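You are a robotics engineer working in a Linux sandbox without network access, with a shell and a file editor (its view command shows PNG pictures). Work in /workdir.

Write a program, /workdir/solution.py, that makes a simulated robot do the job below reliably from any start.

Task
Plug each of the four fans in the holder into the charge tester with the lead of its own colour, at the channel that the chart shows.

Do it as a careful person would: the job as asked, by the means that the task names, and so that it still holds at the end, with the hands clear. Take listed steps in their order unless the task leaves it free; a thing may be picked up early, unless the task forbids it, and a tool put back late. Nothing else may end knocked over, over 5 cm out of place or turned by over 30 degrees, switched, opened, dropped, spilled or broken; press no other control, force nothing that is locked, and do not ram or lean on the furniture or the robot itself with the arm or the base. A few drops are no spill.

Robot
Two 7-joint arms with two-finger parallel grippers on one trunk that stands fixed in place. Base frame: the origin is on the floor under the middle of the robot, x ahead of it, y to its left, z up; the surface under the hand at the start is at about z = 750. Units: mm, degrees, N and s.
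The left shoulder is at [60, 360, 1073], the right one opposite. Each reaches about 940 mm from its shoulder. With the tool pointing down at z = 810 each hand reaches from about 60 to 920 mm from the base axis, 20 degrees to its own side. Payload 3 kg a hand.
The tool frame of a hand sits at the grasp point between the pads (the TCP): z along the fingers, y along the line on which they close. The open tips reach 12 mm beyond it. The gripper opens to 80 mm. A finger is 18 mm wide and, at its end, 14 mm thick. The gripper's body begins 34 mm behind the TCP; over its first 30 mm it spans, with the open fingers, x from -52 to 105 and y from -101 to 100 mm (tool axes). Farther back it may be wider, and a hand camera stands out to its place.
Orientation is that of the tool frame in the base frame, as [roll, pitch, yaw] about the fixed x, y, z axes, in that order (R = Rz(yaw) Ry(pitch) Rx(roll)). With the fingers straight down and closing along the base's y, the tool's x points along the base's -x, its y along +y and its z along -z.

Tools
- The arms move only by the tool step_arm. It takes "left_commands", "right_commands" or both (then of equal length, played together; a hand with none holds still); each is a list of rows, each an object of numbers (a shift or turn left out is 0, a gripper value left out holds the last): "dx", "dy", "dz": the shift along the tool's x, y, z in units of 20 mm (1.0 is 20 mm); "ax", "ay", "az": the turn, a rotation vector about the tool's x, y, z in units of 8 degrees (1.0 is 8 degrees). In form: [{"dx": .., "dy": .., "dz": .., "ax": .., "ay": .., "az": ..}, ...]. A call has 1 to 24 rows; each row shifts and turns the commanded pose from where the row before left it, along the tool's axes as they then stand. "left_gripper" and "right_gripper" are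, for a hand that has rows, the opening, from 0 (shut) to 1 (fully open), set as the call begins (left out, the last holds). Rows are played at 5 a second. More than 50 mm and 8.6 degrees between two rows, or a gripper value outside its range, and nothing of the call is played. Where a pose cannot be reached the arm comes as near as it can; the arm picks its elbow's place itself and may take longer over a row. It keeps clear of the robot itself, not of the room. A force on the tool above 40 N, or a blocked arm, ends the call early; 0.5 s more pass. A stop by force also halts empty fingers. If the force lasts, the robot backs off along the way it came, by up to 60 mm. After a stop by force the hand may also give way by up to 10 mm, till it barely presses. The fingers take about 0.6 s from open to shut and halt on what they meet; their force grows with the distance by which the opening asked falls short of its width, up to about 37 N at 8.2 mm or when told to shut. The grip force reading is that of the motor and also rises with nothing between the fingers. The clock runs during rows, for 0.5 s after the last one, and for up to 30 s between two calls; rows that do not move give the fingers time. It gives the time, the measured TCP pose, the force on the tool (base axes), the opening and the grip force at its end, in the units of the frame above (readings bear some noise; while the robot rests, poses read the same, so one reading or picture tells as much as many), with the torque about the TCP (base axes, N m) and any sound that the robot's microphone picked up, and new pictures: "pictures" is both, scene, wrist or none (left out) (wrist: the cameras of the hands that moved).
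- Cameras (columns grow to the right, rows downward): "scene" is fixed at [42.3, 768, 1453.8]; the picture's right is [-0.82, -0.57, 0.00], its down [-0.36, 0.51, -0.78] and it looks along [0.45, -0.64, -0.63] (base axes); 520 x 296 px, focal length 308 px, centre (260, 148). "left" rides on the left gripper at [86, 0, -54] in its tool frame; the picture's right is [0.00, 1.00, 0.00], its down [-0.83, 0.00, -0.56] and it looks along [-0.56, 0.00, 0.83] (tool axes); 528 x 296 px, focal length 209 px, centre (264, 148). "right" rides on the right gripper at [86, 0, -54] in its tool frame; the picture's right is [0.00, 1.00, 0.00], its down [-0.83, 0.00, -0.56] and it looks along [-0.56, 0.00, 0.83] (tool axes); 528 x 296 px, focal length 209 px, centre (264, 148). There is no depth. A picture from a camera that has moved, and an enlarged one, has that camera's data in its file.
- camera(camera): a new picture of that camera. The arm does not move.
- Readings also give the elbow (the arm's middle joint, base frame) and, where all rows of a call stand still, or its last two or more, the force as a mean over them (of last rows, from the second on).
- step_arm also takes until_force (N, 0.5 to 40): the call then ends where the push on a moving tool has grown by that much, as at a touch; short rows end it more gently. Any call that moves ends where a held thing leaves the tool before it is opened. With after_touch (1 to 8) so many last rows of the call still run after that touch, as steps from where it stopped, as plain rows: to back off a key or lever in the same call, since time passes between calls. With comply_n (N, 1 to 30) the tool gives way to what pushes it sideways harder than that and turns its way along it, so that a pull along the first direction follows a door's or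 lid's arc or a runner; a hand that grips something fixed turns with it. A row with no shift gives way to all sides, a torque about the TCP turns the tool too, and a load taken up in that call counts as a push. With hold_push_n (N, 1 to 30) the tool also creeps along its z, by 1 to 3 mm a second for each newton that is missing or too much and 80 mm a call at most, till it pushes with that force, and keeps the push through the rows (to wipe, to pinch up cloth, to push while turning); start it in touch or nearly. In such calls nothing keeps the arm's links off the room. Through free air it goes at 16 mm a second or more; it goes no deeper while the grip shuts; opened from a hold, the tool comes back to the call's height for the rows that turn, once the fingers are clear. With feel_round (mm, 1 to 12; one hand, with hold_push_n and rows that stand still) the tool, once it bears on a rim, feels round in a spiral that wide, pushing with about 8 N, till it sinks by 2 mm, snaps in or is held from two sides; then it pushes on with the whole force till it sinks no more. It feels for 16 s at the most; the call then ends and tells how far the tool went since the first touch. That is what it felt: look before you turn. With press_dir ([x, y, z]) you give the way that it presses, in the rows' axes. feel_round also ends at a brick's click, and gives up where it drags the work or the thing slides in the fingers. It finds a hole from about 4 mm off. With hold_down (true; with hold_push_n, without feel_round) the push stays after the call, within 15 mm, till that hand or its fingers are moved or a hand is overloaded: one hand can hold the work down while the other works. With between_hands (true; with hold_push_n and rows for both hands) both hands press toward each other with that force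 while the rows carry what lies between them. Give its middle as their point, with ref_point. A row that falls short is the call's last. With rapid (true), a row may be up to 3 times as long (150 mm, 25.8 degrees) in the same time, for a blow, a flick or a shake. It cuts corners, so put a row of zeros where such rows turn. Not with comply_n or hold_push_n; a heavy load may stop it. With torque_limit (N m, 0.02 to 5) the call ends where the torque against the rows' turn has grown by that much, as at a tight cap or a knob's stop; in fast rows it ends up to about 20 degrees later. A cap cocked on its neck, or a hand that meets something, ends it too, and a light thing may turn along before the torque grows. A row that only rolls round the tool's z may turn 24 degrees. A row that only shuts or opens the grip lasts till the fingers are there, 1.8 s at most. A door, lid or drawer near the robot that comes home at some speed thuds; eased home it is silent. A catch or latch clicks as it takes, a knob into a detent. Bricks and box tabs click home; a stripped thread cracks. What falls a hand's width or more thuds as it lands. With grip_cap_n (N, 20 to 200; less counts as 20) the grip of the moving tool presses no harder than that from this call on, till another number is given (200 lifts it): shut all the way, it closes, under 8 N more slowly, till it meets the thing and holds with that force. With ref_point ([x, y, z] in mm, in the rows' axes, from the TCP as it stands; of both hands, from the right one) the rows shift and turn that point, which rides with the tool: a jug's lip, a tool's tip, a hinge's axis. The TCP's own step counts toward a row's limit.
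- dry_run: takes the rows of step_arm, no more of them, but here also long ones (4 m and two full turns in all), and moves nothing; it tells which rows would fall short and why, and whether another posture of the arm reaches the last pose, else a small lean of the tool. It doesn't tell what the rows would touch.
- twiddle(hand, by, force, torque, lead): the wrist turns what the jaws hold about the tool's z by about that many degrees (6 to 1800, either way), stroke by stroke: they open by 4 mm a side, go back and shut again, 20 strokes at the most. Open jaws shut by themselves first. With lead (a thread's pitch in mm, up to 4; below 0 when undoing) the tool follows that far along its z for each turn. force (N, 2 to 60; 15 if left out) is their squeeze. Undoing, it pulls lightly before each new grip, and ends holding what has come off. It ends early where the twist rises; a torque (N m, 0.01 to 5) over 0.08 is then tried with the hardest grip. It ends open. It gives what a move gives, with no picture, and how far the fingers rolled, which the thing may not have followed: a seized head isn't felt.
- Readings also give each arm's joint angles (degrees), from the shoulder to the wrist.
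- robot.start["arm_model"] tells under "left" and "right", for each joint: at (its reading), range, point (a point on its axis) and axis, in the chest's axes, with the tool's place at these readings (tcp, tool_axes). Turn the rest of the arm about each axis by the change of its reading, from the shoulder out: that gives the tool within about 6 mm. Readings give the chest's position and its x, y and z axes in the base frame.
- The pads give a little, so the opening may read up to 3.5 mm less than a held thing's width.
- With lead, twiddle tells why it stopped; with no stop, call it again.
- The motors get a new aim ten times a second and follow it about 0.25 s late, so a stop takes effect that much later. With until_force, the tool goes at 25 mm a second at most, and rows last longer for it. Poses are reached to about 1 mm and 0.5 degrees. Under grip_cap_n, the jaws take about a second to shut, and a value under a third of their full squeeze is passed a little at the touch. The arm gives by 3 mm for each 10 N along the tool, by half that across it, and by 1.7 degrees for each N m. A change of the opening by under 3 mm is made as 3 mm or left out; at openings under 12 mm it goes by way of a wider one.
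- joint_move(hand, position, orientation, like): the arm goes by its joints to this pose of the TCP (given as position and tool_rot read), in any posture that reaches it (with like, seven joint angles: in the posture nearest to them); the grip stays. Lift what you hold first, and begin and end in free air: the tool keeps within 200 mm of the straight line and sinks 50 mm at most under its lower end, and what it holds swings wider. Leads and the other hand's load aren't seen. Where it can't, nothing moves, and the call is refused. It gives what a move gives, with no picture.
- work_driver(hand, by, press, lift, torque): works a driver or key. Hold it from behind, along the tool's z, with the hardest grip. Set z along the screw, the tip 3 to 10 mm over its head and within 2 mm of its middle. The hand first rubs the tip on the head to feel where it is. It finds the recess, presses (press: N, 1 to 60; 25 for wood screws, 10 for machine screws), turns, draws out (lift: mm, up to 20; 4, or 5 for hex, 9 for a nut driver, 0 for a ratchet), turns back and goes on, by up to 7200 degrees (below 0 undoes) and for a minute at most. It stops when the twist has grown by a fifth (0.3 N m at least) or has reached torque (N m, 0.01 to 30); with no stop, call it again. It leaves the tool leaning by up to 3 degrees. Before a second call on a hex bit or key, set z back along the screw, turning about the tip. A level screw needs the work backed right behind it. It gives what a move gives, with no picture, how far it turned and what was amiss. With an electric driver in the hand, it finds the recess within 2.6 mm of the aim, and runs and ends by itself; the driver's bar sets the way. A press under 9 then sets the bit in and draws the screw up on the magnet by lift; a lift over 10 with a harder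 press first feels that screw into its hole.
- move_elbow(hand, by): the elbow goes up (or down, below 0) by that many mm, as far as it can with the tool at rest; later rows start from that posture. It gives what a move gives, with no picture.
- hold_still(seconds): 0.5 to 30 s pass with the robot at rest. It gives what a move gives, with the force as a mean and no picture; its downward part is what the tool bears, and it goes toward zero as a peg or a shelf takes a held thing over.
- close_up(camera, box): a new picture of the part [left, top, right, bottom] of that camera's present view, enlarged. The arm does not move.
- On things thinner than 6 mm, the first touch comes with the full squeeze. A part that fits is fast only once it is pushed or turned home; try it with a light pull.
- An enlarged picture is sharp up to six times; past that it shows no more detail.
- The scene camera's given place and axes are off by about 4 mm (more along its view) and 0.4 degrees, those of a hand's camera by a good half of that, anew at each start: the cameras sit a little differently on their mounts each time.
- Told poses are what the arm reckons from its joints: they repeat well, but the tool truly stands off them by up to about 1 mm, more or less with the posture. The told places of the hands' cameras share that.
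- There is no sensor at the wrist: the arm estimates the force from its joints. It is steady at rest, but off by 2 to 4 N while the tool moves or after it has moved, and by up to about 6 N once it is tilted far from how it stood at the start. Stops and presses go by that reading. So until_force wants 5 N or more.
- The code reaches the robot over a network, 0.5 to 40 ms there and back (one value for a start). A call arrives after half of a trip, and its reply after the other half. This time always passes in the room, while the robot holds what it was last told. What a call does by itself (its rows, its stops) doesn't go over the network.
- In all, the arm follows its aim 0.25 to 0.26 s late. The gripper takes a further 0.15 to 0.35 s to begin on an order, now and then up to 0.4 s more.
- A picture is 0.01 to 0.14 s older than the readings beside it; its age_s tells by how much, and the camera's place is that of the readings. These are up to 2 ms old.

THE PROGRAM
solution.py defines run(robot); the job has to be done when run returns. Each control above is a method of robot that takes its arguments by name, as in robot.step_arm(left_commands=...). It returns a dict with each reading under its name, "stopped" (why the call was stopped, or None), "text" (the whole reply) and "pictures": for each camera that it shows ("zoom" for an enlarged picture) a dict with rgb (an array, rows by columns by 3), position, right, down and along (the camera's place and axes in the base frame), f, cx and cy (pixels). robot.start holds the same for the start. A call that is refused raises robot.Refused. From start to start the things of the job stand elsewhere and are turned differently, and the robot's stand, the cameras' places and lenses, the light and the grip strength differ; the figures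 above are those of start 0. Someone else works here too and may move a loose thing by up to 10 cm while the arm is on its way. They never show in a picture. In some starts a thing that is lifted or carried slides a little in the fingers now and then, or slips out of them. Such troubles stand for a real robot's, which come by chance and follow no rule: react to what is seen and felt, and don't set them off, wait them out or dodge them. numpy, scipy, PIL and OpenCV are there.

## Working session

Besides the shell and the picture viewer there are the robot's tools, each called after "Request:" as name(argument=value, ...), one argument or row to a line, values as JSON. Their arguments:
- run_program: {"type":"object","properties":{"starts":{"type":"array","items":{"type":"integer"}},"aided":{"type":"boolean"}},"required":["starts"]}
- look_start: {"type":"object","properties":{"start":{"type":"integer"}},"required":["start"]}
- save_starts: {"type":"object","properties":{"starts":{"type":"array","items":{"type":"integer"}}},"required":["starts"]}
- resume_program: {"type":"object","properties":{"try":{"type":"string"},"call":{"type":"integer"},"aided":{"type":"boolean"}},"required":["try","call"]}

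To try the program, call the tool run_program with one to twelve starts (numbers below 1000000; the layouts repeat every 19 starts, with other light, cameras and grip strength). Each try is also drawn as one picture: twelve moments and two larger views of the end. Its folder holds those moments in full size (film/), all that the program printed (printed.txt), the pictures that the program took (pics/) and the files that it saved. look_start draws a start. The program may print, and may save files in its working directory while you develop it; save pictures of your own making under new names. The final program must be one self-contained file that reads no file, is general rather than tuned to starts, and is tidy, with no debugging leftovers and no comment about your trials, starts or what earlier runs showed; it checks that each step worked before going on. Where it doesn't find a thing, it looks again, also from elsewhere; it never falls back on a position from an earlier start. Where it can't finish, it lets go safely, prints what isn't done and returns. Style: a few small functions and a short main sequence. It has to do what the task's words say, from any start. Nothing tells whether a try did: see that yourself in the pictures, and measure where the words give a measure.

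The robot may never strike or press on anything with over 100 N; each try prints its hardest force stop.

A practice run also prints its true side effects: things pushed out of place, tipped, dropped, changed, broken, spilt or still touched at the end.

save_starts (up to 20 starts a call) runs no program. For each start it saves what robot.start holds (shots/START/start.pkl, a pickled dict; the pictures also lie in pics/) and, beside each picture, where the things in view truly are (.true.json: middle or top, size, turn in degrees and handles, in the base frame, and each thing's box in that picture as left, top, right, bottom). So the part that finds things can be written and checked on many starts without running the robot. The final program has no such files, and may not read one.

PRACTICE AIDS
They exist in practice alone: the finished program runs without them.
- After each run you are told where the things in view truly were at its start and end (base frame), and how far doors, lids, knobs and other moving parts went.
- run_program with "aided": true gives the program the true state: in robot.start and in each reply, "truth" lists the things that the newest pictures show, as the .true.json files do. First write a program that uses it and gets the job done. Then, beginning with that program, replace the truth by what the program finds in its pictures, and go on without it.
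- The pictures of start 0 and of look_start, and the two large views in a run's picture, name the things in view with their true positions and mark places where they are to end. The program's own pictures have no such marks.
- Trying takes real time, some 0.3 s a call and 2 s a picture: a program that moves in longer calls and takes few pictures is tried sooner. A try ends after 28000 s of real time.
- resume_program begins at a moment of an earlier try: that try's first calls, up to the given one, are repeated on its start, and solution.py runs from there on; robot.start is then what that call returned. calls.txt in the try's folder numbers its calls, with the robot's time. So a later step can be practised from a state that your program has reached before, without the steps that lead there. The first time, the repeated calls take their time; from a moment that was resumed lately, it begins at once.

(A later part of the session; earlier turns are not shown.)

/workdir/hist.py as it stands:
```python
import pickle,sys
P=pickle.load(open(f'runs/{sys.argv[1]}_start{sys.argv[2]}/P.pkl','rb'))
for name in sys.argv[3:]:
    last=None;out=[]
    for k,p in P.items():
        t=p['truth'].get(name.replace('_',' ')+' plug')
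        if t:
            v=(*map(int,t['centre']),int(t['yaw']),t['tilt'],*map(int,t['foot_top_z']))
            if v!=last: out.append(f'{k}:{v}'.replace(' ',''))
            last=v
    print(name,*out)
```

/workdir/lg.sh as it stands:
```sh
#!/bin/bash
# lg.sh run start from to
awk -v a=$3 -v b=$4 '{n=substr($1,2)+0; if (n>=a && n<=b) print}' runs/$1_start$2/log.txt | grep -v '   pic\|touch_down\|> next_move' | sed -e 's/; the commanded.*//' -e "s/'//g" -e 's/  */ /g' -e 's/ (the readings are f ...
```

Request:
run_program(
  starts=[29,20,21,22,24,25,27,28],
  aided=true,
)

```text
start 29: the program ran to its end; ended at 417 s after 253 calls; force stops 2, the hardest at 41 N; side effects: none; picture: runs/026_start29/film.png
truly, at the start (base frame, mm): white lead middle [444.0, 71.0, 752.0]; small white plug middle [485.0, 327.0, 754.0], turned -9.0 degrees; wide white plug middle [423.0, -191.0, 754.0], turned 173.0 degrees; pink lead middle [327.0, 4.0, 752.0]; small pink plug middle [319.0, 268.0, 754.0], turned 2.0 degrees; purple lead middle [446.0, -3.0, 754.0]; small purple plug middle [467.0, 256.0, 754.0], turned -8.0 degrees; wide purple plug middle [445.0, -267.0, 754.0], turned 179.0 degrees; black lead middle [452.0, 56.0, 756.0]; small black plug middle [444.0, 315.0, 754.0], turned -1.0 degrees; wide black plug middle [484.0, -207.0, 754.0], turned -175.0 degrees; pink test fan middle [598.0, 214.0, 804.0], turned -180.0 degrees; purple test fan middle [598.0, 138.0, 804.0], turned -180.0 degrees; white test fan middle [598.0, 290.0, 804.0], turned -180.0 degrees; black test fan middle [598.0, 62.0, 804.0], turned -180.0 degrees; wiring chart middle [810.0, -23.0, 883.0], turned -91.0 degrees
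truly, at the end (base frame, mm): white lead middle [425.0, 76.0, 769.0]; small white plug middle [502.0, 290.0, 797.0], turned -89.0 degrees; wide white plug middle [423.0, -187.0, 754.0], turned 177.0 degrees; pink lead middle [373.0, 17.0, 763.0]; small pink plug middle [499.0, 214.0, 796.0], turned -89.0 degrees; wide pink plug middle [333.0, -243.0, 754.0], turned 178.0 degrees; purple lead middle [428.0, -10.0, 762.0]; small purple plug middle [502.0, 139.0, 797.0], turned -91.0 degrees; wide purple plug middle [445.0, -268.0, 754.0], turned 176.0 degrees; black lead middle [423.0, 11.0, 764.0]; small black plug middle [502.0, 62.0, 797.0], turned -90.0 degrees; wide black plug middle [486.0, -208.0, 754.0], turned -170.0 degrees; red tape gun middle [459.0, 524.0, 779.0], turned 10.0 degrees; white test fan middle [598.0, 290.0, 804.0], turned -180.0 degrees; pink test fan middle [597.0, 214.0, 804.0], turned -180.0 degrees; label feeder middle [706.0, 670.0, 787.0], turned -90.0 degrees
truly, parts that move: brown carton right top flap turns from 90 (shut) to 0 (open) degrees: -0 at the start, -0 to -0 on the way, -0 at the end
Not done: row 1 steps farther than a row can; nothing moved.

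start 20: the program ran to its end; ended at 1224 s after 718 calls; force stops 1, the hardest at 40 N; side effects: none; picture: runs/026_start20/film.png
truly, at the start (base frame, mm): white lead middle [454.0, 154.0, 752.0]; small white plug middle [504.0, 411.0, 754.0], turned -11.0 degrees; wide white plug middle [403.0, -106.0, 754.0], turned 170.0 degrees; pink lead middle [324.0, 8.0, 754.0]; wide pink plug middle [336.0, -258.0, 754.0], turned 178.0 degrees; purple lead middle [452.0, 55.0, 753.0]; small purple plug middle [484.0, 314.0, 754.0], turned -5.0 degrees; wide purple plug middle [421.0, -208.0, 754.0], turned 173.0 degrees; black lead middle [328.0, 12.0, 752.0]; wide black plug middle [300.0, -254.0, 754.0], turned 175.0 degrees; wiring chart middle [810.0, 31.0, 883.0], turned -93.0 degrees; pink test fan middle [598.0, 264.0, 804.0], turned -180.0 degrees; purple test fan middle [598.0, 188.0, 804.0], turned -180.0 degrees; white test fan middle [598.0, 340.0, 804.0], turned -180.0 degrees; black test fan middle [598.0, 112.0, 804.0], turned -180.0 degrees
truly, at the end (base frame, mm): white lead middle [433.0, 117.0, 772.0]; small white plug middle [476.0, 323.0, 756.0], turned -72.0 degrees; wide white plug middle [501.0, -73.0, 797.0], turned -90.0 degrees; pink lead middle [437.0, 44.0, 779.0]; small pink plug middle [501.0, 264.0, 796.0], turned -89.0 degrees; wide pink plug middle [501.0, -181.0, 797.0], turned -90.0 degrees; purple lead middle [382.0, 55.0, 764.0]; small purple plug middle [502.0, 189.0, 796.0], turned -90.0 degrees; wide purple plug middle [501.0, -19.0, 797.0], turned -90.0 degrees; black lead middle [409.0, -36.0, 771.0]; small black plug middle [502.0, 111.0, 796.0], turned -90.0 degrees; wide black plug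 middle [501.0, -127.0, 797.0], turned -90.0 degrees; white test fan middle [597.0, 340.0, 804.0], turned -180.0 degrees; pink test fan middle [598.0, 264.0, 804.0], turned -180.0 degrees; purple test fan middle [598.0, 188.0, 804.0], turned 180.0 degrees; red tape gun middle [459.0, 574.0, 779.0], turned 10.0 degrees
solution.py:571: RuntimeWarning: invalid value encountered in divide
  return [(pattern / pattern.sum()).astype(np.float32) for pattern in (ends, sides)]
dev abort

start 21: the program ran to its end; ended at 968 s after 579 calls; force stops 0; side effects: none; picture: runs/026_start21/film.png
truly, at the start (base frame, mm): white lead middle [511.0, 38.0, 752.0]; small white plug middle [508.0, 302.0, 754.0], turned 1.0 degrees; wide white plug middle [513.0, -230.0, 754.0], turned -179.0 degrees; pink lead middle [452.0, 118.0, 752.0]; small pink plug middle [500.0, 378.0, 754.0], turned -10.0 degrees; wide pink plug middle [403.0, -145.0, 754.0], turned 170.0 degrees; purple lead middle [558.0, 102.0, 752.0]; small purple plug middle [563.0, 366.0, 754.0], turned -1.0 degrees; wide purple plug middle [551.0, -165.0, 754.0], turned 179.0 degrees; black lead middle [451.0, 90.0, 753.0]; small black plug middle [429.0, 350.0, 754.0], turned 5.0 degrees; wide black plug middle [481.0, -174.0, 754.0], turned -174.0 degrees; white test fan middle [698.0, 340.0, 804.0], turned -180.0 degrees; pink test fan middle [698.0, 264.0, 804.0], turned -180.0 degrees; purple test fan middle [698.0, 188.0, 804.0], turned -180.0 degrees; black test fan middle [698.0, 112.0, 804.0], turned -180.0 degrees
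truly, at the end (base frame, mm): white lead middle [529.0, 132.0, 769.0]; small white plug middle [602.0, 340.0, 796.0], turned -90.0 degrees; wide white plug middle [601.0, -73.0, 797.0], turned -90.0 degrees; pink lead middle [535.0, 42.0, 774.0]; small pink plug middle [602.0, 264.0, 796.0], turned -89.0 degrees; wide pink plug middle [601.0, -181.0, 797.0], turned -90.0 degrees; purple lead middle [466.0, 85.0, 763.0]; small purple plug middle [602.0, 188.0, 796.0], turned -90.0 degrees; wide purple plug middle [591.0, -38.0, 757.0], turned -99.0 degrees; black lead middle [505.0, -30.0, 770.0]; small black plug middle [602.0, 112.0, 796.0], turned -90.0 degrees; wide black plug middle [601.0, -127.0, 797.0], turned -90.0 degrees; red tape gun middle [559.0, 574.0, 779.0], turned 10.0 degrees; white test fan middle [698.0, 340.0, 804.0], turned -180.0 degrees; pink test fan middle [698.0, 264.0, 804.0], turned -180.0 degrees
Not done: the wide purple plug is not in its socket.

start 22: the program ran to its end; ended at 766 s after 483 calls; force stops 0; side effects: none; picture: runs/026_start22/film.png
truly, at the start (base frame, mm): white lead middle [423.0, 52.0, 752.0]; small white plug middle [431.0, 312.0, 754.0], turned 12.0 degrees; wide white plug middle [384.0, -212.0, 754.0], turned 171.0 degrees; pink lead middle [478.0, 185.0, 752.0]; small pink plug middle [440.0, 444.0, 754.0], turned 8.0 degrees; wide pink plug middle [523.0, -75.0, 754.0], turned -166.0 degrees; purple lead middle [472.0, 131.0, 754.0]; small purple plug middle [470.0, 390.0, 754.0], turned -3.0 degrees; wide purple plug middle [499.0, -129.0, 754.0], turned -168.0 degrees; black lead middle [377.0, 130.0, 752.0]; small black plug middle [404.0, 393.0, 754.0], turned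 -6.0 degrees; wide black plug middle [348.0, -136.0, 754.0], turned 174.0 degrees; pink test fan middle [648.0, 314.0, 804.0], turned -180.0 degrees; purple test fan middle [648.0, 238.0, 804.0], turned -180.0 degrees; white test fan middle [648.0, 390.0, 804.0], turned -180.0 degrees; black test fan middle [648.0, 162.0, 804.0], turned -180.0 degrees
truly, at the end (base frame, mm): white lead middle [477.0, 183.0, 768.0]; small white plug middle [552.0, 391.0, 796.0], turned -90.0 degrees; wide white plug middle [551.0, -23.0, 797.0], turned -90.0 degrees; pink lead middle [486.0, 94.0, 775.0]; small pink plug middle [552.0, 314.0, 796.0], turned -90.0 degrees; wide pink plug middle [551.0, -131.0, 797.0], turned -90.0 degrees; purple lead middle [419.0, 127.0, 770.0]; small purple plug middle [552.0, 238.0, 796.0], turned -90.0 degrees; wide purple plug middle [550.0, 31.0, 797.0], turned -90.0 degrees; black lead middle [422.0, 41.0, 770.0]; small black plug middle [552.0, 162.0, 796.0], turned -90.0 degrees; wide black plug middle [551.0, -77.0, 797.0], turned -90.0 degrees; red tape gun middle [509.0, 624.0, 779.0], turned 10.0 degrees; white test fan middle [648.0, 390.0, 804.0], turned 180.0 degrees; pink test fan middle [648.0, 314.0, 804.0], turned -180.0 degrees; purple test fan middle [648.0, 238.0, 804.0], turned -180.0 degrees

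start 24: the program ran to its end; ended at 783 s after 477 calls; force stops 3, the hardest at 40 N; side effects: none; picture: runs/026_start24/film.png
truly, at the start (base frame, mm): white lead middle [423.0, 10.0, 752.0]; small white plug middle [423.0, 274.0, 754.0], turned 0.0 degrees; wide white plug middle [422.0, -257.0, 754.0], turned 180.0 degrees; pink lead middle [320.0, 83.0, 752.0]; wide pink plug middle [300.0, -184.0, 754.0], turned 176.0 degrees; purple lead middle [474.0, 16.0, 752.0]; small purple plug middle [472.0, 280.0, 754.0], turned 0.0 degrees; wide purple plug middle [476.0, -252.0, 754.0], turned -180.0 degrees; black lead middle [380.0, 97.0, 752.0]; small black plug middle [409.0, 359.0, 754.0], turned -6.0 degrees; wide black plug middle [350.0, -169.0, 754.0], turned 174.0 degrees; pink test fan middle [598.0, 214.0, 804.0], turned -180.0 degrees; white test fan middle [598.0, 290.0, 804.0], turned -180.0 degrees; purple test fan middle [598.0, 138.0, 804.0], turned -180.0 degrees; black test fan middle [598.0, 62.0, 804.0], turned -180.0 degrees; red tape gun middle [459.0, 524.0, 779.0], turned 10.0 degrees
truly, at the end (base frame, mm): white lead middle [421.0, 83.0, 767.0]; small white plug middle [502.0, 290.0, 796.0], turned -90.0 degrees; wide white plug middle [501.0, -123.0, 797.0], turned -90.0 degrees; pink lead middle [428.0, -5.0, 778.0]; small pink plug middle [502.0, 214.0, 796.0], turned -89.0 degrees; wide pink plug middle [501.0, -231.0, 797.0], turned -90.0 degrees; purple lead middle [378.0, 11.0, 764.0]; small purple plug middle [502.0, 138.0, 796.0], turned -90.0 degrees; wide purple plug middle [501.0, -69.0, 797.0], turned -90.0 degrees; black lead middle [412.0, -36.0, 775.0]; small black plug middle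 [502.0, 62.0, 797.0], turned -90.0 degrees; wide black plug middle [501.0, -177.0, 797.0], turned -90.0 degrees; red tape gun middle [459.0, 524.0, 779.0], turned 10.0 degrees; white test fan middle [598.0, 290.0, 804.0], turned -180.0 degrees; shipping label middle [680.0, 670.0, 825.0], turned -90.0 degrees; pink test fan middle [598.0, 214.0, 804.0], turned -180.0 degrees

start 25: the program ran to its end; ended at 837 s after 540 calls; force stops 0; side effects: none; picture: runs/026_start25/film.png
truly, at the start (base frame, mm): white lead middle [455.0, 8.0, 752.0]; small white plug middle [484.0, 262.0, 754.0], turned 9.0 degrees; wide white plug middle [404.0, -252.0, 754.0], turned 171.0 degrees; pink lead middle [290.0, 75.0, 752.0]; small pink plug middle [288.0, 340.0, 754.0], turned 0.0 degrees; wide pink plug middle [291.0, -192.0, 754.0], turned -180.0 degrees; purple lead middle [450.0, 105.0, 753.0]; small purple plug middle [448.0, 365.0, 754.0], turned 0.0 degrees; wide purple plug middle [454.0, -157.0, 754.0], turned -175.0 degrees; black lead middle [372.0, 111.0, 752.0]; small black plug middle [370.0, 375.0, 754.0], turned 0.0 degrees; wide black plug middle [373.0, -156.0, 754.0], turned -180.0 degrees; pink test fan middle [598.0, 264.0, 804.0], turned -180.0 degrees; white test fan middle [598.0, 340.0, 804.0], turned -180.0 degrees; purple test fan middle [598.0, 188.0, 804.0], turned -180.0 degrees; black test fan middle [598.0, 112.0, 804.0], turned -180.0 degrees
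truly, at the end (base frame, mm): white lead middle [418.0, 135.0, 775.0]; small white plug middle [502.0, 341.0, 796.0], turned -90.0 degrees; wide white plug middle [501.0, -73.0, 797.0], turned -90.0 degrees; pink lead middle [433.0, 43.0, 788.0]; small pink plug middle [502.0, 264.0, 796.0], turned -90.0 degrees; wide pink plug middle [501.0, -181.0, 797.0], turned -90.0 degrees; purple lead middle [383.0, 91.0, 766.0]; small purple plug middle [502.0, 189.0, 796.0], turned -90.0 degrees; wide purple plug middle [501.0, -19.0, 797.0], turned -90.0 degrees; black lead middle [373.0, 0.0, 768.0]; small black plug middle [502.0, 112.0, 796.0], turned -90.0 degrees; wide black plug middle [501.0, -127.0, 797.0], turned -90.0 degrees; red tape gun middle [459.0, 574.0, 779.0], turned 10.0 degrees; white test fan middle [598.0, 340.0, 804.0], turned 180.0 degrees; pink test fan middle [598.0, 264.0, 804.0], turned -180.0 degrees; purple test fan middle [598.0, 188.0, 804.0], turned 180.0 degrees

start 27: the program ran to its end; ended at 964 s after 601 calls; force stops 1, the hardest at 40 N; side effects: none; picture: runs/026_start27/film.png
truly, at the start (base frame, mm): white lead middle [410.0, 25.0, 753.0]; small white plug middle [393.0, 283.0, 754.0], turned 8.0 degrees; wide white plug middle [412.0, -237.0, 754.0], turned -175.0 degrees; pink lead middle [413.0, 152.0, 752.0]; small pink plug middle [390.0, 411.0, 754.0], turned 10.0 degrees; wide pink plug middle [431.0, -111.0, 754.0], turned -178.0 degrees; purple lead middle [467.0, 20.0, 752.0]; small purple plug middle [447.0, 283.0, 754.0], turned 4.0 degrees; wide purple plug middle [486.0, -247.0, 754.0], turned -176.0 degrees; black lead middle [321.0, 90.0, 752.0]; wide black plug middle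 [366.0, -174.0, 754.0], turned -170.0 degrees; purple test fan middle [598.0, 188.0, 804.0], turned -180.0 degrees; pink test fan middle [598.0, 264.0, 804.0], turned -180.0 degrees; black test fan middle [598.0, 112.0, 804.0], turned -180.0 degrees; white test fan middle [598.0, 340.0, 804.0], turned -180.0 degrees; wiring chart middle [818.0, 36.0, 883.0], turned -91.0 degrees
truly, at the end (base frame, mm): white lead middle [431.0, 131.0, 771.0]; small white plug middle [502.0, 340.0, 796.0], turned -90.0 degrees; wide white plug middle [501.0, -73.0, 797.0], turned -90.0 degrees; pink lead middle [444.0, 48.0, 782.0]; small pink plug middle [502.0, 263.0, 796.0], turned -89.0 degrees; wide pink plug middle [500.0, -181.0, 797.0], turned -90.0 degrees; purple lead middle [373.0, 93.0, 770.0]; small purple plug middle [502.0, 188.0, 796.0], turned -90.0 degrees; wide purple plug middle [500.0, -19.0, 797.0], turned -90.0 degrees; black lead middle [372.0, -2.0, 768.0]; small black plug middle [502.0, 112.0, 796.0], turned -90.0 degrees; wide black plug middle [501.0, -127.0, 797.0], turned -90.0 degrees; red tape gun middle [459.0, 574.0, 779.0], turned 10.0 degrees; white test fan middle [598.0, 340.0, 804.0], turned -180.0 degrees; pink test fan middle [598.0, 264.0, 804.0], turned -180.0 degrees; shipping label middle [680.0, 720.0, 825.0], turned -90.0 degrees

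start 28: the program ran to its end; ended at 740 s after 454 calls; force stops 0; side effects: none; picture: runs/026_start28/film.png
truly, at the start (base frame, mm): white lead middle [452.0, 151.0, 752.0]; small white plug middle [480.0, 413.0, 754.0], turned -5.0 degrees; wide white plug middle [424.0, -114.0, 754.0], turned 174.0 degrees; pink lead middle [276.0, 10.0, 752.0]; small pink plug middle [261.0, 273.0, 754.0], turned 3.0 degrees; wide pink plug middle [291.0, -258.0, 754.0], turned -177.0 degrees; purple lead middle [475.0, 38.0, 752.0]; small purple plug middle [488.0, 302.0, 754.0], turned -4.0 degrees; wide purple plug middle [465.0, -230.0, 754.0], turned 179.0 degrees; black lead middle [365.0, 26.0, 752.0]; small black plug middle [367.0, 290.0, 754.0], turned 0.0 degrees; wide black plug middle [362.0, -241.0, 754.0], turned 180.0 degrees; pink test fan middle [598.0, 264.0, 804.0], turned -180.0 degrees; purple test fan middle [598.0, 188.0, 804.0], turned -180.0 degrees; white test fan middle [598.0, 340.0, 804.0], turned -180.0 degrees; black test fan middle [598.0, 112.0, 804.0], turned -180.0 degrees
truly, at the end (base frame, mm): white lead middle [422.0, 134.0, 769.0]; small white plug middle [502.0, 341.0, 796.0], turned -90.0 degrees; wide white plug middle [500.0, -73.0, 797.0], turned -90.0 degrees; pink lead middle [432.0, 43.0, 788.0]; small pink plug middle [501.0, 263.0, 796.0], turned -89.0 degrees; wide pink plug middle [501.0, -181.0, 797.0], turned -90.0 degrees; purple lead middle [378.0, 56.0, 768.0]; small purple plug middle [502.0, 188.0, 796.0], turned -90.0 degrees; wide purple plug middle [501.0, -19.0, 797.0], turned -90.0 degrees; black lead middle [373.0, 1.0, 768.0]; small black plug middle [502.0, 112.0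, 796.0], turned -90.0 degrees; wide black plug middle [501.0, -127.0, 797.0], turned -90.0 degrees; red tape gun middle [459.0, 574.0, 779.0], turned 10.0 degrees; white test fan middle [598.0, 340.0, 804.0], turned 180.0 degrees; pink test fan middle [598.0, 264.0, 804.0], turned -180.0 degrees; purple test fan middle [598.0, 188.0, 804.0], turned 180.0 degrees
```

```bash
cd /workdir; python3 sm.py 026
```

```text
026_start20 |49 sbl(350,269,82)S15 OK |79 spi(309,267,94)S25 OKf |110 spu(483,310,82)P-35 MISS |119 swh(503,408,79)P15 >(383,384) |142 swh(384,387,124)S0 OKf |193 wpu(422,-202,-98)P-15 >(359,-234) |221 wpu(360,-230,-98)S6 OKf |254 wwh(400,-112,-94)S6 OKf |284 wbl(301,-250,-98)S25 MISS |302 wbl(302,-250,-98)S25 MISS |318 wbl(302,-250,-98)P-15 >(359,-242) |343 wbl(360,-248,-86)P-15 >(359,-234) |368 wbl(363,-234,-79)S6 OKf |398 wpi(349,-168,-113)S6 OKf ph ph ph ph ph ph ph |480 spu(446,272,75)P25 MISS |496 spu(455,274,64)P25 MISS |511 spu(457,269,64)P25 >(351,232) ['heard: pop'] |533 spu(348,236,82)S0 MISS |549 spu(354,236,79)S15 pitch94 OKf ph ph ph ph PH-NONE ph ph ph |639 swh(471,322,64)P15 MISS |655 swh(468,327,41)P25 fit0.57 MISS NF:swh NF:swh NF:swh |678 swh(468,326,41)P15 fit0.62 MISS |694 swh(464,324,30)P25 fit0.63 MISS |709 swh(460,321,22)P-35 !40N@717 MISS RuntimeError: dev abort |end 1224s cpu 97
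026_start21 |50 sbl(431,340,102)S0 OK |81 spu(563,362,90)P15 >(451,360) |108 spu(452,360,101)S0 OKf |137 swh(508,298,90)P-15 >(451,328) |161 spi(499,374,79)S0 OK |186 swh(450,326,94)S0 OK |218 wpu(554,-124,-67)P15 >(444,-162) |247 wpu(448,-158,-90)S6 STOP@262 FAIL |275 wwh(507,-129,-86)S15 OKf |307 wbl(480,-155,-60)S6 OKf |335 wpi(405,-142,-101)S6 OK NF:wpu ph ph ph ph ph ph ph ph ph ph ph ph ph ph NF:wpu ph ph ph ph ph ph ph |end 968s cpu 66
026_start22 |51 sbl(404,389,86)S0 OKf |85 spu(470,383,90)P-15 >(384,370) |111 spu(382,371,109)S0 OK |140 swh(432,307,101)S0 >(392,378) |170 spi(442,439,98)S0 OK |199 swh(394,380,98)S0 OK |233 wpi(510,-40,-71)P15 >(433,-144) |260 wpu(502,-147,-86)P15 >(401,-136) |288 wpu(404,-131,-98)S6 MISS |309 wpu(404,-132,-98)S15 OKf |342 wwh(397,-74,-94)S6 OKf |373 wbl(351,-124,-86)S6 OK |400 wpi(432,-141,-86)S6 OK ph ph ph ph ph ph ph ph |end 766s cpu 56
026_start24 |50 sbl(408,356,86)S0 OKf |80 spu(471,278,90)P15 >(366,279) |105 spu(368,280,98)S0 !40N@116 OK |135 spi(337,344,86)S0 OKf |163 swh(423,273,90)P-15 >(358,255) |185 swh(357,254,105)S0 !40N@195 OK |218 wpu(472,-188,-83)P25 >(383,-236) |247 wpu(388,-236,-94)S6 OKf |281 wwh(421,-177,-90)P-15 >(391,-172) |309 wwh(392,-170,-90)S6 OK |338 wpi(301,-178,-94)S6 >(391,-244) |366 wbl(354,-224,-82)S6 !40N@377 OKf |395 wpi(395,-246,-94)S6 OKf ph ph ph ph ph ph ph ph |end 783s cpu 57
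026_start25 |50 swh(484,258,98)P15 >(398,384) |81 sbl(370,371,94)S0 OK |116 spu(446,362,90)P15 >(374,328) |146 spu(372,341,124)S0 OK |178 spi(286,337,90)S25 MISS |191 spi(286,337,90)S25 MISS |205 spi(286,337,90)P-25 >(358,256) |230 swh(400,375,79)S0 OKf |260 spi(366,286,86)P-15 >(366,272) |283 spi(376,287,75)S0 OKf |317 wpu(456,-150,-82)P15 >(336,-154) |345 wpu(338,-151,-98)S6 OKf |373 wwh(422,-124,-90)P-15 >(392,-106) |399 wwh(394,-101,-90)S6 OKf |429 wbl(374,-148,-64)S6 OKf |457 wpi(292,-170,-94)S6 OK ph ph ph ph ph ph ph ph |end 837s cpu 70
026_start27 |52 sbl(279,347,102)S25 MISS |68 sbl(279,347,102)P-25 >(374,330) |96 sbl(374,334,86)S0 OKf |128 spu(447,281,94)P15 >(358,258) |155 spu(362,259,101)S0 OKf |187 swh(393,282,98)S0 >(374,330) |214 spi(391,408,97)S0 OK |243 swh(374,330,90)S0 OKf |276 wpu(484,-240,-86)P15 >(319,-178) |306 wpu(319,-176,-135)S6 FAIL >(303,-154) |337 wpu(295,-168,-127)S6 OKf |370 wpi(406,-64,-90)S6 !40N@380 >(327,-170) |400 wwh(403,-128,-79)S6 OKf |430 wpi(327,-162,-109)S6 MISS |448 wpi(328,-162,-109)S15 MISS |465 wpi(327,-162,-109)P-15 >(303,-154) |489 wbl(364,-170,-75)S6 OKf |518 wpi(308,-146,-127)S6 OKf ph ph ph ph ph ph ph ph |end 964s cpu 81
026_start28 |52 sbl(367,286,90)S0 OKf |86 spu(487,298,86)P15 >(367,280) |114 spu(368,283,97)S0 OK |145 spi(261,269,90)S25 OK |170 swh(478,409,86)P15 >(375,384) |192 swh(376,387,109)S0 OKf |227 wpu(464,-222,-90)P15 >(326,-194) |256 wpu(326,-192,-109)S6 OKf |287 wwh(424,-110,-98)P15 >(366,-98) |314 wwh(366,-96,-94)S6 OKf |345 wbl(362,-216,-86)S6 OK |372 wpi(290,-174,-98)S6 OKf ph ph ph ph ph ph ph ph |end 740s cpu 48
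026_start29 |49 sbl(443,310,90)P15 >(367,278) |76 sbl(365,286,128)S0 !40N@86 OKf |108 spi(319,263,90)S25 OK |136 swh(479,304,56)P15 >(367,286) |160 spu(437,249,68)P15 >(351,238) |186 spu(352,240,94)S0 OKf |215 swh(379,240,139)S0 OKf |244 wbl(483,-202,-79)P-35 MISS !41N@248 |end 417s cpu 42
```

```bash
cd /workdir && W=230 ./lg.sh 026 29 240 253 | grep -v 'find \|dry'; echo; W=230 ./lg.sh 026 21 247 266; python3 hist.py 026 21 wide_purple | tail -12
```

```text
[244 t=394] < next_move (wide black, Grasp(pinch=True, turn=270, tilt=-35), True)
[244 t=394] > pick (right, wide black, P([ 482.6 -202.4 754. ] -79), Grasp(pinch=True, turn=270, tilt=-35)) 
[245 t=403] . s r 20 [ 467.8 -206.2 853.7] [180. -34. -20.] w 49.6 F [ 0.2 -0.4 1.3] q [-77 -36 100 157 -48 -11 -77] {right_gripper: 0.6125} 
[246 t=404] . s r 6 [ 473.7 -207.5 833.1] [180. -35. 3.] w 49.6 F [2.1 1.2 0.9] q [-103 -30 128 162 -9 -33 -138] {right_gripper: 0.6125} 
[246 t=404] < pick None
[247 t=405] . s r 3 [ 474. -207. 849.8] [180. -35. 3.] w 49.6 F [2.1 0.1 1.4] q [ -99 -26 124 163 -8 -30 -140] 
[248 t=407] . j r 0 [ 496.2 -250.1 851.7] [-173. -26. -42.] w 49.6 F [-0.8 3.3 3.8] q [ -91 -24 115 157 1 -4 -111] {hand: right, position: [427.56190059970226, -200.19420593211132, 1001.5], orientation: [179.99999999999997, -28.0,
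[249 t=409] . s l 7 [ 480.2 480.2 1100.2] [ 180. 0. -180.] w 40.0 F [-0.6 -0.2 -1.1] q [ 7 -22 -21 136 -8 65 -9] {left_gripper: 0.5} 
[250 t=410] . j l 0 [ 480.2 480.2 1100.2] [ 180. 0. -180.] w 40.0 F [-0.5 -0.2 -1. ] q [ 7 -22 -21 136 -8 65 -9] {hand: left, position: [480, 480, 1100], orientation: [180.0, 0.0, 180.0], like: [0, -30, 0, 130, 0, 87, 0]} 
[251 t=412] . s r 7 [ 496.3 -249.9 851.9] [-173. -26. -42.] w 39.7 F [2. 2.1 1.9] q [ -91 -24 115 157 1 -4 -111] {right_gripper: 0.5} 
[252 t=417] . j r 0 [ 479.9 -480.1 1100.1] [-180. 0. 180.] w 39.4 F [-0.6 0.9 2.4] q [ 7 -22 -21 136 -8 65 -9] {hand: right, position: [480, -480, 1100], orientation: [180.0, 0.0, 180.0], like: [0, -30, 0, 130, 0, 87, 0]} 
[252 t=417] cpu 41.793069215

[247 t=366] < next_move (wide purple, Grasp(pinch=False, turn=0, tilt=6), False)
[247 t=366] > pick (right, wide purple, P([ 448.4 -157.7 754. ] -90), Grasp(pinch=False, turn=0, tilt=6)) 
[248 t=374] . s r 15 [ 448.7 -154.4 822.4] [180. 6. 90.] w 24.2 F [ 1. -1.4 1.2] q [-70 -50 108 141 66 48 77] {right_gripper: 0.3} 
[249 t=374] fit 0.98 at [ 447.4 -157.7 754.5] h -90 err [-0.8 0.4] 0.0 z [750.0, 760.0] tilt 88
[250 t=376] . s r 3 [ 446.7 -154.6 797.4] [-180. 6. 90.] w 24.2 F [-0.1 -0.3 0.3] q [-73 -51 113 140 69 46 75] 
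[251 t=378] . s r 9 [ 448. -154.7 774.1] [-180. 6. 90.] w 24.2 F [ 0.4 -0.6 0.6] q [-76 -53 117 139 72 44 73] {until_force: 10} 
[252 t=379] . s r 3 [ 446.9 -154.4 772.9] [-180. 6. 90.] w 24.2 F [-0.4 -2.3 1. ] q [-76 -54 117 139 72 45 74] 
[253 t=382] . s r 7 [ 446.9 -154.4 772.9] [-180. 6. 90.] w 15.6 F [-0.3 -2.2 1.1] q [-76 -54 117 139 72 45 74] {right_gripper: 0.18125} 
[254 t=384] . s r 20 [ 446.9 -154.4 772.4] [180. 6. 90.] w 15.6 F [-0.4 -0.1 -0.5] q [-76 -53 117 139 73 44 73] {until_force: 18} SR 10: F changed by as much as was asked
[255 t=386] . s r 7 [ 447.1 -154.3 772.6] [-180. 6. 90.] w 14.4 F [-0.8 0. 0.7] q [-76 -53 117 139 73 44 73] {right_gripper: 0.0} 
[255 t=386] < pick P([ 447.4 -157.7 754.5] -90)
[255 t=386] > insert (right, wide purple, P([ 447.4 -157.7 754.5] -90), Grasp(pinch=False, turn=0, tilt=6)) 
[256 t=388] . s r 5 [ 446.8 -154.5 811.8] [-180. 6. 90.] w 14.4 F [-1.5 -0.5 0.4] q [-71 -50 110 141 67 47 76] 
[257 t=391] . s r 14 [534. -17.7 845. ] [-180. 6. 180.] w 14.4 F [-0.8 -0.1 -0.5] q [-86 -45 122 120 54 41 3] 
[258 t=392] . s r 4 [557.8 -18.3 834.2] [-180. 6. -180.] w 14.4 F [-0.3 -0.9 -1.6] q [-91 -48 124 115 55 43 1] 
[259 t=392] INHAND rel [ 7.2 -0.7 -18.2] yaw -90.0 tilt 87 h 11.0 hand tilt 6 w 14.4
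[260 t=394] . s r 5 [568.3 -19.1 814.4] [-180. 6. 180.] w 14.4 F [ 0.2 -1.5 -1.6] q [-94 -51 126 113 57 42 0] 
[261 t=396] . s r 6 [580.7 -18.5 814.3] [ 180. 6. -180.] w 14.4 F [-2. 0.6 1.4] q [-96 -52 127 110 57 43 0] {until_force: 12} 
[262 t=397] . s r 20 [585.3 -18.9 814.3] [-180. 6. -180.] w 0.0 F [-1.5 1.1 -0.8] q [-96 -52 127 109 56 44 0] {until_force: 15} SR 5: the held thing left the tool
[263 t=399] . s r 7 [565.1 -18.8 814.2] [-180. 6. -180.] w 0.0 F [0.7 1.1 0.2] q [-93 -51 126 113 57 42 0] 
[263 t=399] < insert False
[264 t=400] . s r 3 [565.3 -19. 849.7] [180. 6. 180.] w 0.0 F [ 0.5 -0.8 -0.7] q [-90 -48 122 114 54 44 1] 
[265 t=402] . j r 0 [ 530.5 -150.1 1002. ] [180. -28. 180.] w 0.0 F [ 1.7 -1.1 -0.8] q [-100 -32 110 106 33 93 -2] {hand: right, position: [530.3768141227596, -149.79565840621106, 1001.5], orientation: [180.0, -28.0, 179.929438730
[266 t=403] . s r 3 [ 530.2 -149.3 1000.5] [-180. -28. -180.] w 0.0 F [-0.4 -0.7 0.6] q [-101 -33 111 106 33 94 -2] {right_gripper: 0.0} 
wide_purple 2l:(551,-165,754,179,90,750,759) 102l:(552,-155,754,179,90,750,759) 123l:(551,-120,754,-173,90,750,759) 133l:(553,-124,754,-179,90,750,759) 156l:(556,-128,754,-165,90,750,759) 201l:(556,-129,754,-159,90,750,759) 238r:(447,-163,755,-180,88,750,760) 259r:(565,-19,816,-90,87,811,822) 268r:(591,-39,754,-90,90,750,759) 291r:(591,-39,757,-97,76,748,765) 302r:(591,-38,757,-101,77,748,765) 350r:(591,-39,757,-98,73,747,767) 360r:(591,-39,757,-99,77,748,765) 434r:(591,-38,757,-99,76,748,765)
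```

```bash
cd /workdir && W=200 ./lg.sh 026 20 104 119 | cut -c1-190; echo; W=170 ./lg.sh 026 20 476 532 | grep -v 'dry\|press_home'
```

```text
[104 t=168] . s l 3 [ 429.3 275.6 1001. ] [-180. -28. 180.] w 0.0 F [-1.4 1.5 0.1] q [-65 -24 72 134 23 85 -9] {left_gripper: 0.0} 
[105 t=169] . s l 3 [ 427.9 275.8 1001.9] [-180. -28. 180.] w 0.0 F [-1.1 1.5 -0.7] q [-65 -24 72 134 23 85 -9] 
[107 t=169] find small purple at [482.6 309.8 754. ] h 82 err [-1.1 1. ] -3.0 z [750.0, 759.0] tilt 87
[107 t=169] find small white at [501.6 406.8 754. ] h 79 err [-1.4 1.5] 0.0 z [750.0, 757.0] tilt 90
[108 t=169] dry left hand would fall short: row 6 (row 6: joint 5 at its end (1 is at the shoulder); short by 5.0 mm and 0.0 degrees; no clear posture reaches the last pose from here; it doe
[110 t=169] < next_move (small purple, Grasp(pinch=True, turn=-278, tilt=-35), True)
[110 t=169] > pick (left, small purple, P([482.6 309.8 754. ] 82), Grasp(pinch=True, turn=-278, tilt=-35)) 
[111 t=177] . s l 20 [466. 308.5 860.6] [-180. -34. 23.] w 42.4 F [-0.7 -0.9 -1.4] q [-87 -41 95 163 -50 -25 -85] {left_gripper: 0.53125} 
[112 t=179] . s l 7 [470.3 311.1 847.7] [-180. -34. 8.] w 42.4 F [ 0.8 0.9 -1.3] q [-121 -20 134 168 2 -33 -154] {left_gripper: 0.53125} 
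[112 t=179] < pick None
[113 t=183] . j l 0 [ 428.7 276.2 1001.3] [ 180. -28. -180.] w 42.4 F [-0.2 2.2 0.2] q [-65 -25 72 134 23 85 -9] {hand: left, position: [428.641322603851, 275.8794059326822, 1001.5], orienta
[114 t=184] . s l 3 [ 428.4 274.9 1001.2] [ 180. -28. -180.] w 0.0 F [-0.8 2.3 0.5] q [-65 -25 72 134 23 85 -9] {left_gripper: 0.0} 
[115 t=186] . s l 3 [ 428.7 276.6 1001.7] [180. -28. 180.] w 0.0 F [-1.1 1.7 0.5] q [-65 -24 72 134 22 85 -10] 
[117 t=186] find small purple at [482.6 309.8 754. ] h 86 err [-1.1 1. ] 1.0 z [750.0, 759.0] tilt 87
[117 t=186] find small white at [502.6 407.8 754. ] h 79 err [-0.2 0.7] 0.0 z [750.0, 757.0] tilt 90
[119 t=186] < next_move (small white, Grasp(pinch=True, turn=-90, tilt=15), True)
[119 t=186] > pick (left, small white, P([502.6 407.8 754. ] 79), Grasp(pinch=True, turn=-90, tilt=15)) 

[476 t=799] . s l 3 [ 428.8 275.9 1000.7] [ 180. -28. -180.] w 0.0 F [-3.2 1.4 -1. ] q [-66 -24 72 134 22 85 -9] {left_gripper: 0.0} 
[477 t=800] . s l 3 [ 428.7 276. 1001.8] [ 180. -28. -180.] w 0.0 F [-3.3 0.7 -0.2] q [-65 -24 72 134 22 85 -9] 
[479 t=800] find small purple at [445.6 271.8 754. ] h 75 err [-0.2 0.5] 0.0 z [750.0, 759.0] tilt 87
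[480 t=800] < next_move (small purple, Grasp(pinch=True, turn=-90, tilt=25), True)
[480 t=800] > pick (left, small purple, P([445.6 271.8 754. ] 75), Grasp(pinch=True, turn=-90, tilt=25)) 
[481 t=805] . s l 9 [441.7 274.9 824.5] [-180. 25. 165.] w 42.4 F [ 0.3 0.2 -0.5] q [-72 -46 106 157 120 35 -83] {left_gripper: 0.53125} 
[482 t=805] fit 0.90 at [443.6 272.8 753.8] h 87 err [0.2 2.7] 12.0 z [750.0, 759.0] tilt 87
[483 t=807] . s l 4 [440.1 276.9 799.6] [-180. 25. 177.] w 42.4 F [-1.6 -1.6 0.2] q [-76 -49 114 154 126 30 -73] 
[484 t=809] . s l 7 [439.9 275.8 775.3] [-180. 25. 177.] w 42.4 F [-0.1 -0.1 0.6] q [-79 -53 119 152 130 32 -74] {until_force: 10} 
[485 t=810] . s l 3 [438.7 276. 774.4] [-180. 25. 177.] w 42.4 F [-0.2 -0.3 0.6] q [-79 -53 119 152 131 32 -75] 
[486 t=813] . s l 17 [438.9 277. 770.1] [-180. 25. 177.] w 42.4 F [-2.1 0.1 2.6] q [-79 -54 119 152 132 33 -75] {until_force: 5} SR 9: F changed by as much as was asked
[487 t=814] . s l 3 [438.8 276.9 770.5] [180. 25. 177.] w 42.4 F [-1.5 0. 1.6] q [-79 -54 120 152 131 32 -75] 
[488 t=817] . s l 7 [439.1 276.2 771.2] [180. 25. 177.] w 0.0 F [-1.7 0.4 1.1] q [-79 -54 119 152 131 32 -75] {left_gripper: 0.0} 
[489 t=820] . s l 7 [439.1 276.5 770.9] [180. 25. 177.] w 42.6 F [-1.1 0.3 1.4] q [-79 -55 120 152 131 32 -75] {left_gripper: 0.53125} 
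[489 t=820] < pick None
[490 t=821] . s l 4 [438.6 277.1 849.3] [-180. 25. 177.] w 42.6 F [ 0.1 1.2 -0.6] q [-68 -40 103 158 113 24 -68] 
[491 t=824] . j l 0 [ 428.5 276.1 1001.3] [-180. -28. -180.] w 42.6 F [-2.7 1.6 0.2] q [-65 -24 72 134 23 85 -9] {hand: left, position: [428.641322603851, 275.87940593268
[492 t=826] . s l 3 [ 428.5 276.3 1001.2] [180. -28. 180.] w 0.0 F [-2.6 1.9 0.8] q [-65 -24 72 134 22 85 -9] {left_gripper: 0.0} 
[493 t=827] . s l 3 [ 429.1 275.6 1001.9] [180. -28. 180.] w 0.0 F [-2.9 1.5 0.4] q [-65 -24 72 134 22 85 -9] 
[495 t=827] find small purple at [454.6 273.8 754. ] h 64 err [-0.7 0.8] -1.0 z [750.0, 758.0] tilt 89
[496 t=827] < next_move (small purple, Grasp(pinch=True, turn=-74, tilt=25), True)
[496 t=827] > pick (left, small purple, P([454.6 273.8 754. ] 64), Grasp(pinch=True, turn=-74, tilt=25)) 
[497 t=832] . s l 9 [451.6 276.8 824.6] [180. 25. 170.] w 42.4 F [ 0.6 1.5 -0.1] q [-73 -48 108 155 120 34 -77] {left_gripper: 0.53125} 
[498 t=832] fit 0.92 at [455.1 273.3 753.8] h 66 err [-0.9 0.1] 1.0 z [750.0, 758.0] tilt 89
[499 t=834] . s l 3 [452.6 277.6 800.4] [-180. 25. 172.] w 42.4 F [ 0.1 0.1 -0.1] q [-77 -51 113 153 124 35 -77] 
[500 t=836] . s l 8 [452.6 277. 774.1] [180. 25. 172.] w 42.4 F [-1. 1.7 2.2] q [-80 -56 117 151 129 37 -79] {until_force: 10} 
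[501 t=837] . s l 3 [451.2 277. 774.7] [180. 25. 172.] w 42.4 F [-0.8 1.3 1.3] q [-80 -56 117 152 129 36 -78] 
[502 t=840] . s l 18 [451. 277.1 770.8] [-180. 25. 172.] w 42.4 F [-0.7 1.3 3.7] q [-80 -56 118 151 130 37 -78] {until_force: 5} SR 10: F changed by as much as was asked
[503 t=841] . s l 3 [451.6 277.1 772. ] [180. 25. 172.] w 42.4 F [-0.9 1. 1.4] q [-80 -56 118 151 130 37 -78] 
[504 t=843] . s l 7 [451.4 276.2 772. ] [180. 25. 172.] w 0.0 F [-1.9 0. 1.6] q [-80 -56 118 151 130 37 -78] {left_gripper: 0.0} 
[505 t=846] . s l 7 [451.1 277.2 771.7] [180. 25. 172.] w 41.9 F [-1.6 0.9 1.5] q [-80 -56 118 151 130 37 -79] {left_gripper: 0.53125} 
[505 t=846] < pick None
[506 t=847] . s l 4 [450.9 277.4 849.3] [-180. 25. 172.] w 41.9 F [-1.2 0.2 0.9] q [-69 -44 102 157 113 31 -72] 
[507 t=850] . j l 0 [ 428.9 275.8 1001.3] [ 180. -28. -180.] w 41.9 F [-2.5 0.5 -0.3] q [-65 -24 72 134 23 85 -9] {hand: left, position: [428.641322603851, 275.8794059326
[508 t=851] . s l 3 [ 428.7 275.8 1001.5] [180. -28. 180.] w 0.0 F [-2.3 1. 0. ] q [-65 -24 72 134 22 85 -9] {left_gripper: 0.0} 
[510 t=851] find small purple at [456.6 268.8 754. ] h 64 err [-0.7 0.7] 0.0 z [750.0, 758.0] tilt 88
[511 t=851] < next_move (small purple, Grasp(pinch=True, turn=-74, tilt=25), True)
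[511 t=851] > pick (left, small purple, P([456.6 268.8 754. ] 64), Grasp(pinch=True, turn=-74, tilt=25)) 
[512 t=856] . s l 9 [454.5 273.2 824.7] [180. 25. 170.] w 42.4 F [-2. 0.1 -0.2] q [-75 -46 108 154 119 31 -78] {left_gripper: 0.53125} 
[513 t=856] fit 0.90 at [458.1 268.3 753.8] h 68 err [-0.5 -0.9] 4.0 z [750.0, 758.0] tilt 88
[514 t=858] . s l 3 [454.6 271.4 799.2] [180. 25. 174.] w 42.4 F [-1.7 1.8 0.9] q [-78 -49 114 152 124 31 -75] 
[515 t=860] . s l 7 [455.1 271.8 775.7] [180. 25. 174.] w 42.4 F [-0.3 1. 1.3] q [-81 -54 118 150 128 33 -77] {until_force: 10} 
[516 t=861] . s l 3 [455. 271.9 774.7] [180. 25. 174.] w 42.4 F [0.2 1.2 1.6] q [-81 -54 118 150 129 33 -77] 
[517 t=865] . s l 18 [455.2 271.9 766.4] [-180. 26. 174.] w 42.4 F [-1. 0.6 1.6] q [-82 -55 120 150 131 34 -78] {until_force: 5} SR 15: F changed by as much as was asked
[518 t=866] . s l 3 [455.2 271.9 766.8] [-180. 26. 174.] w 42.4 F [-1.2 0.3 1.2] q [-82 -55 120 150 131 34 -78] 
[519 t=868] . s l 7 [455.1 271.4 767.2] [180. 25. 174.] w 25.0 F [-1.9 -0.5 3. ] q [-82 -55 120 150 131 34 -78] {left_gripper: 0.0} 
[519 t=868] < pick P([458.1 268.3 753.8] 68)
[519 t=868] > lay (left, small purple, P([350.6 231.8 754. ] 96), Grasp(pinch=True, turn=-74, tilt=25)) 
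[520 t=870] . s l 5 [454.8 271.7 801.7] [180. 25. 174.] w 25.0 F [-1.1 -0.1 -1.3] q [-78 -50 114 152 124 31 -75] 
[521 t=872] . s l 10 [350.6 235.2 801.2] [ 180. 0. -158.] w 25.0 F [-2.7 -0.2 0.5] q [-66 -29 109 162 76 28 -7] [heard: pop]
[521 t=872] HEARD [heard: pop]
[522 t=874] . s l 3 [350.5 234.9 797.4] [ 180. 0. -158.] w 25.0 F [-2. -0.9 -0.2] q [-68 -29 111 162 77 28 -7] 
[523 t=876] . s l 8 [350.3 234.7 772.4] [ 180. 0. -158.] w 25.0 F [-1.9 1.7 2.5] q [-76 -33 120 159 86 28 -14] {until_force: 10} 
[524 t=877] . s l 18 [350.4 234.6 771.2] [ 180. 0. -158.] w 25.0 F [-2. 1.6 2.8] q [-76 -34 121 159 86 28 -14] {until_force: 5} SR 5: F changed by as much as was asked
[525 t=878] . s l 3 [350.5 234.9 772.1] [ 180. 0. -158.] w 25.0 F [-2.1 1.5 2.3] q [-76 -33 120 159 86 28 -14] 
[526 t=881] . s l 7 [350.5 234.9 772.1] [ 180. 0. -158.] w 42.9 F [-2. 1.4 2.3] q [-76 -33 120 159 86 28 -14] {left_gripper: 0.53125} 
[526 t=881] < lay None
[527 t=882] . s l 4 [349.9 234.4 850. ] [ 180. 0. -158.] w 42.9 F [-1.7 1.5 0.1] q [-44 -33 84 166 64 37 2] 
[528 t=884] . j l 0 [ 428.9 275.8 1001.7] [-180. -28. -180.] w 42.9 F [-2.2 1.6 -1.1] q [-65 -25 72 134 23 85 -9] {hand: left, position: [428.641322603851, 275.8794059326
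[529 t=886] . s l 3 [ 428.3 276. 1001.5] [ 180. -28. -180.] w 0.0 F [-2. 1.7 -0.7] q [-65 -24 72 134 22 85 -9] {left_gripper: 0.0} 
[531 t=886] find small purple at [347.6 235.8 754. ] h 82 err [-1. -0.2] 0.0 z [750.0, 760.0] tilt 89
```

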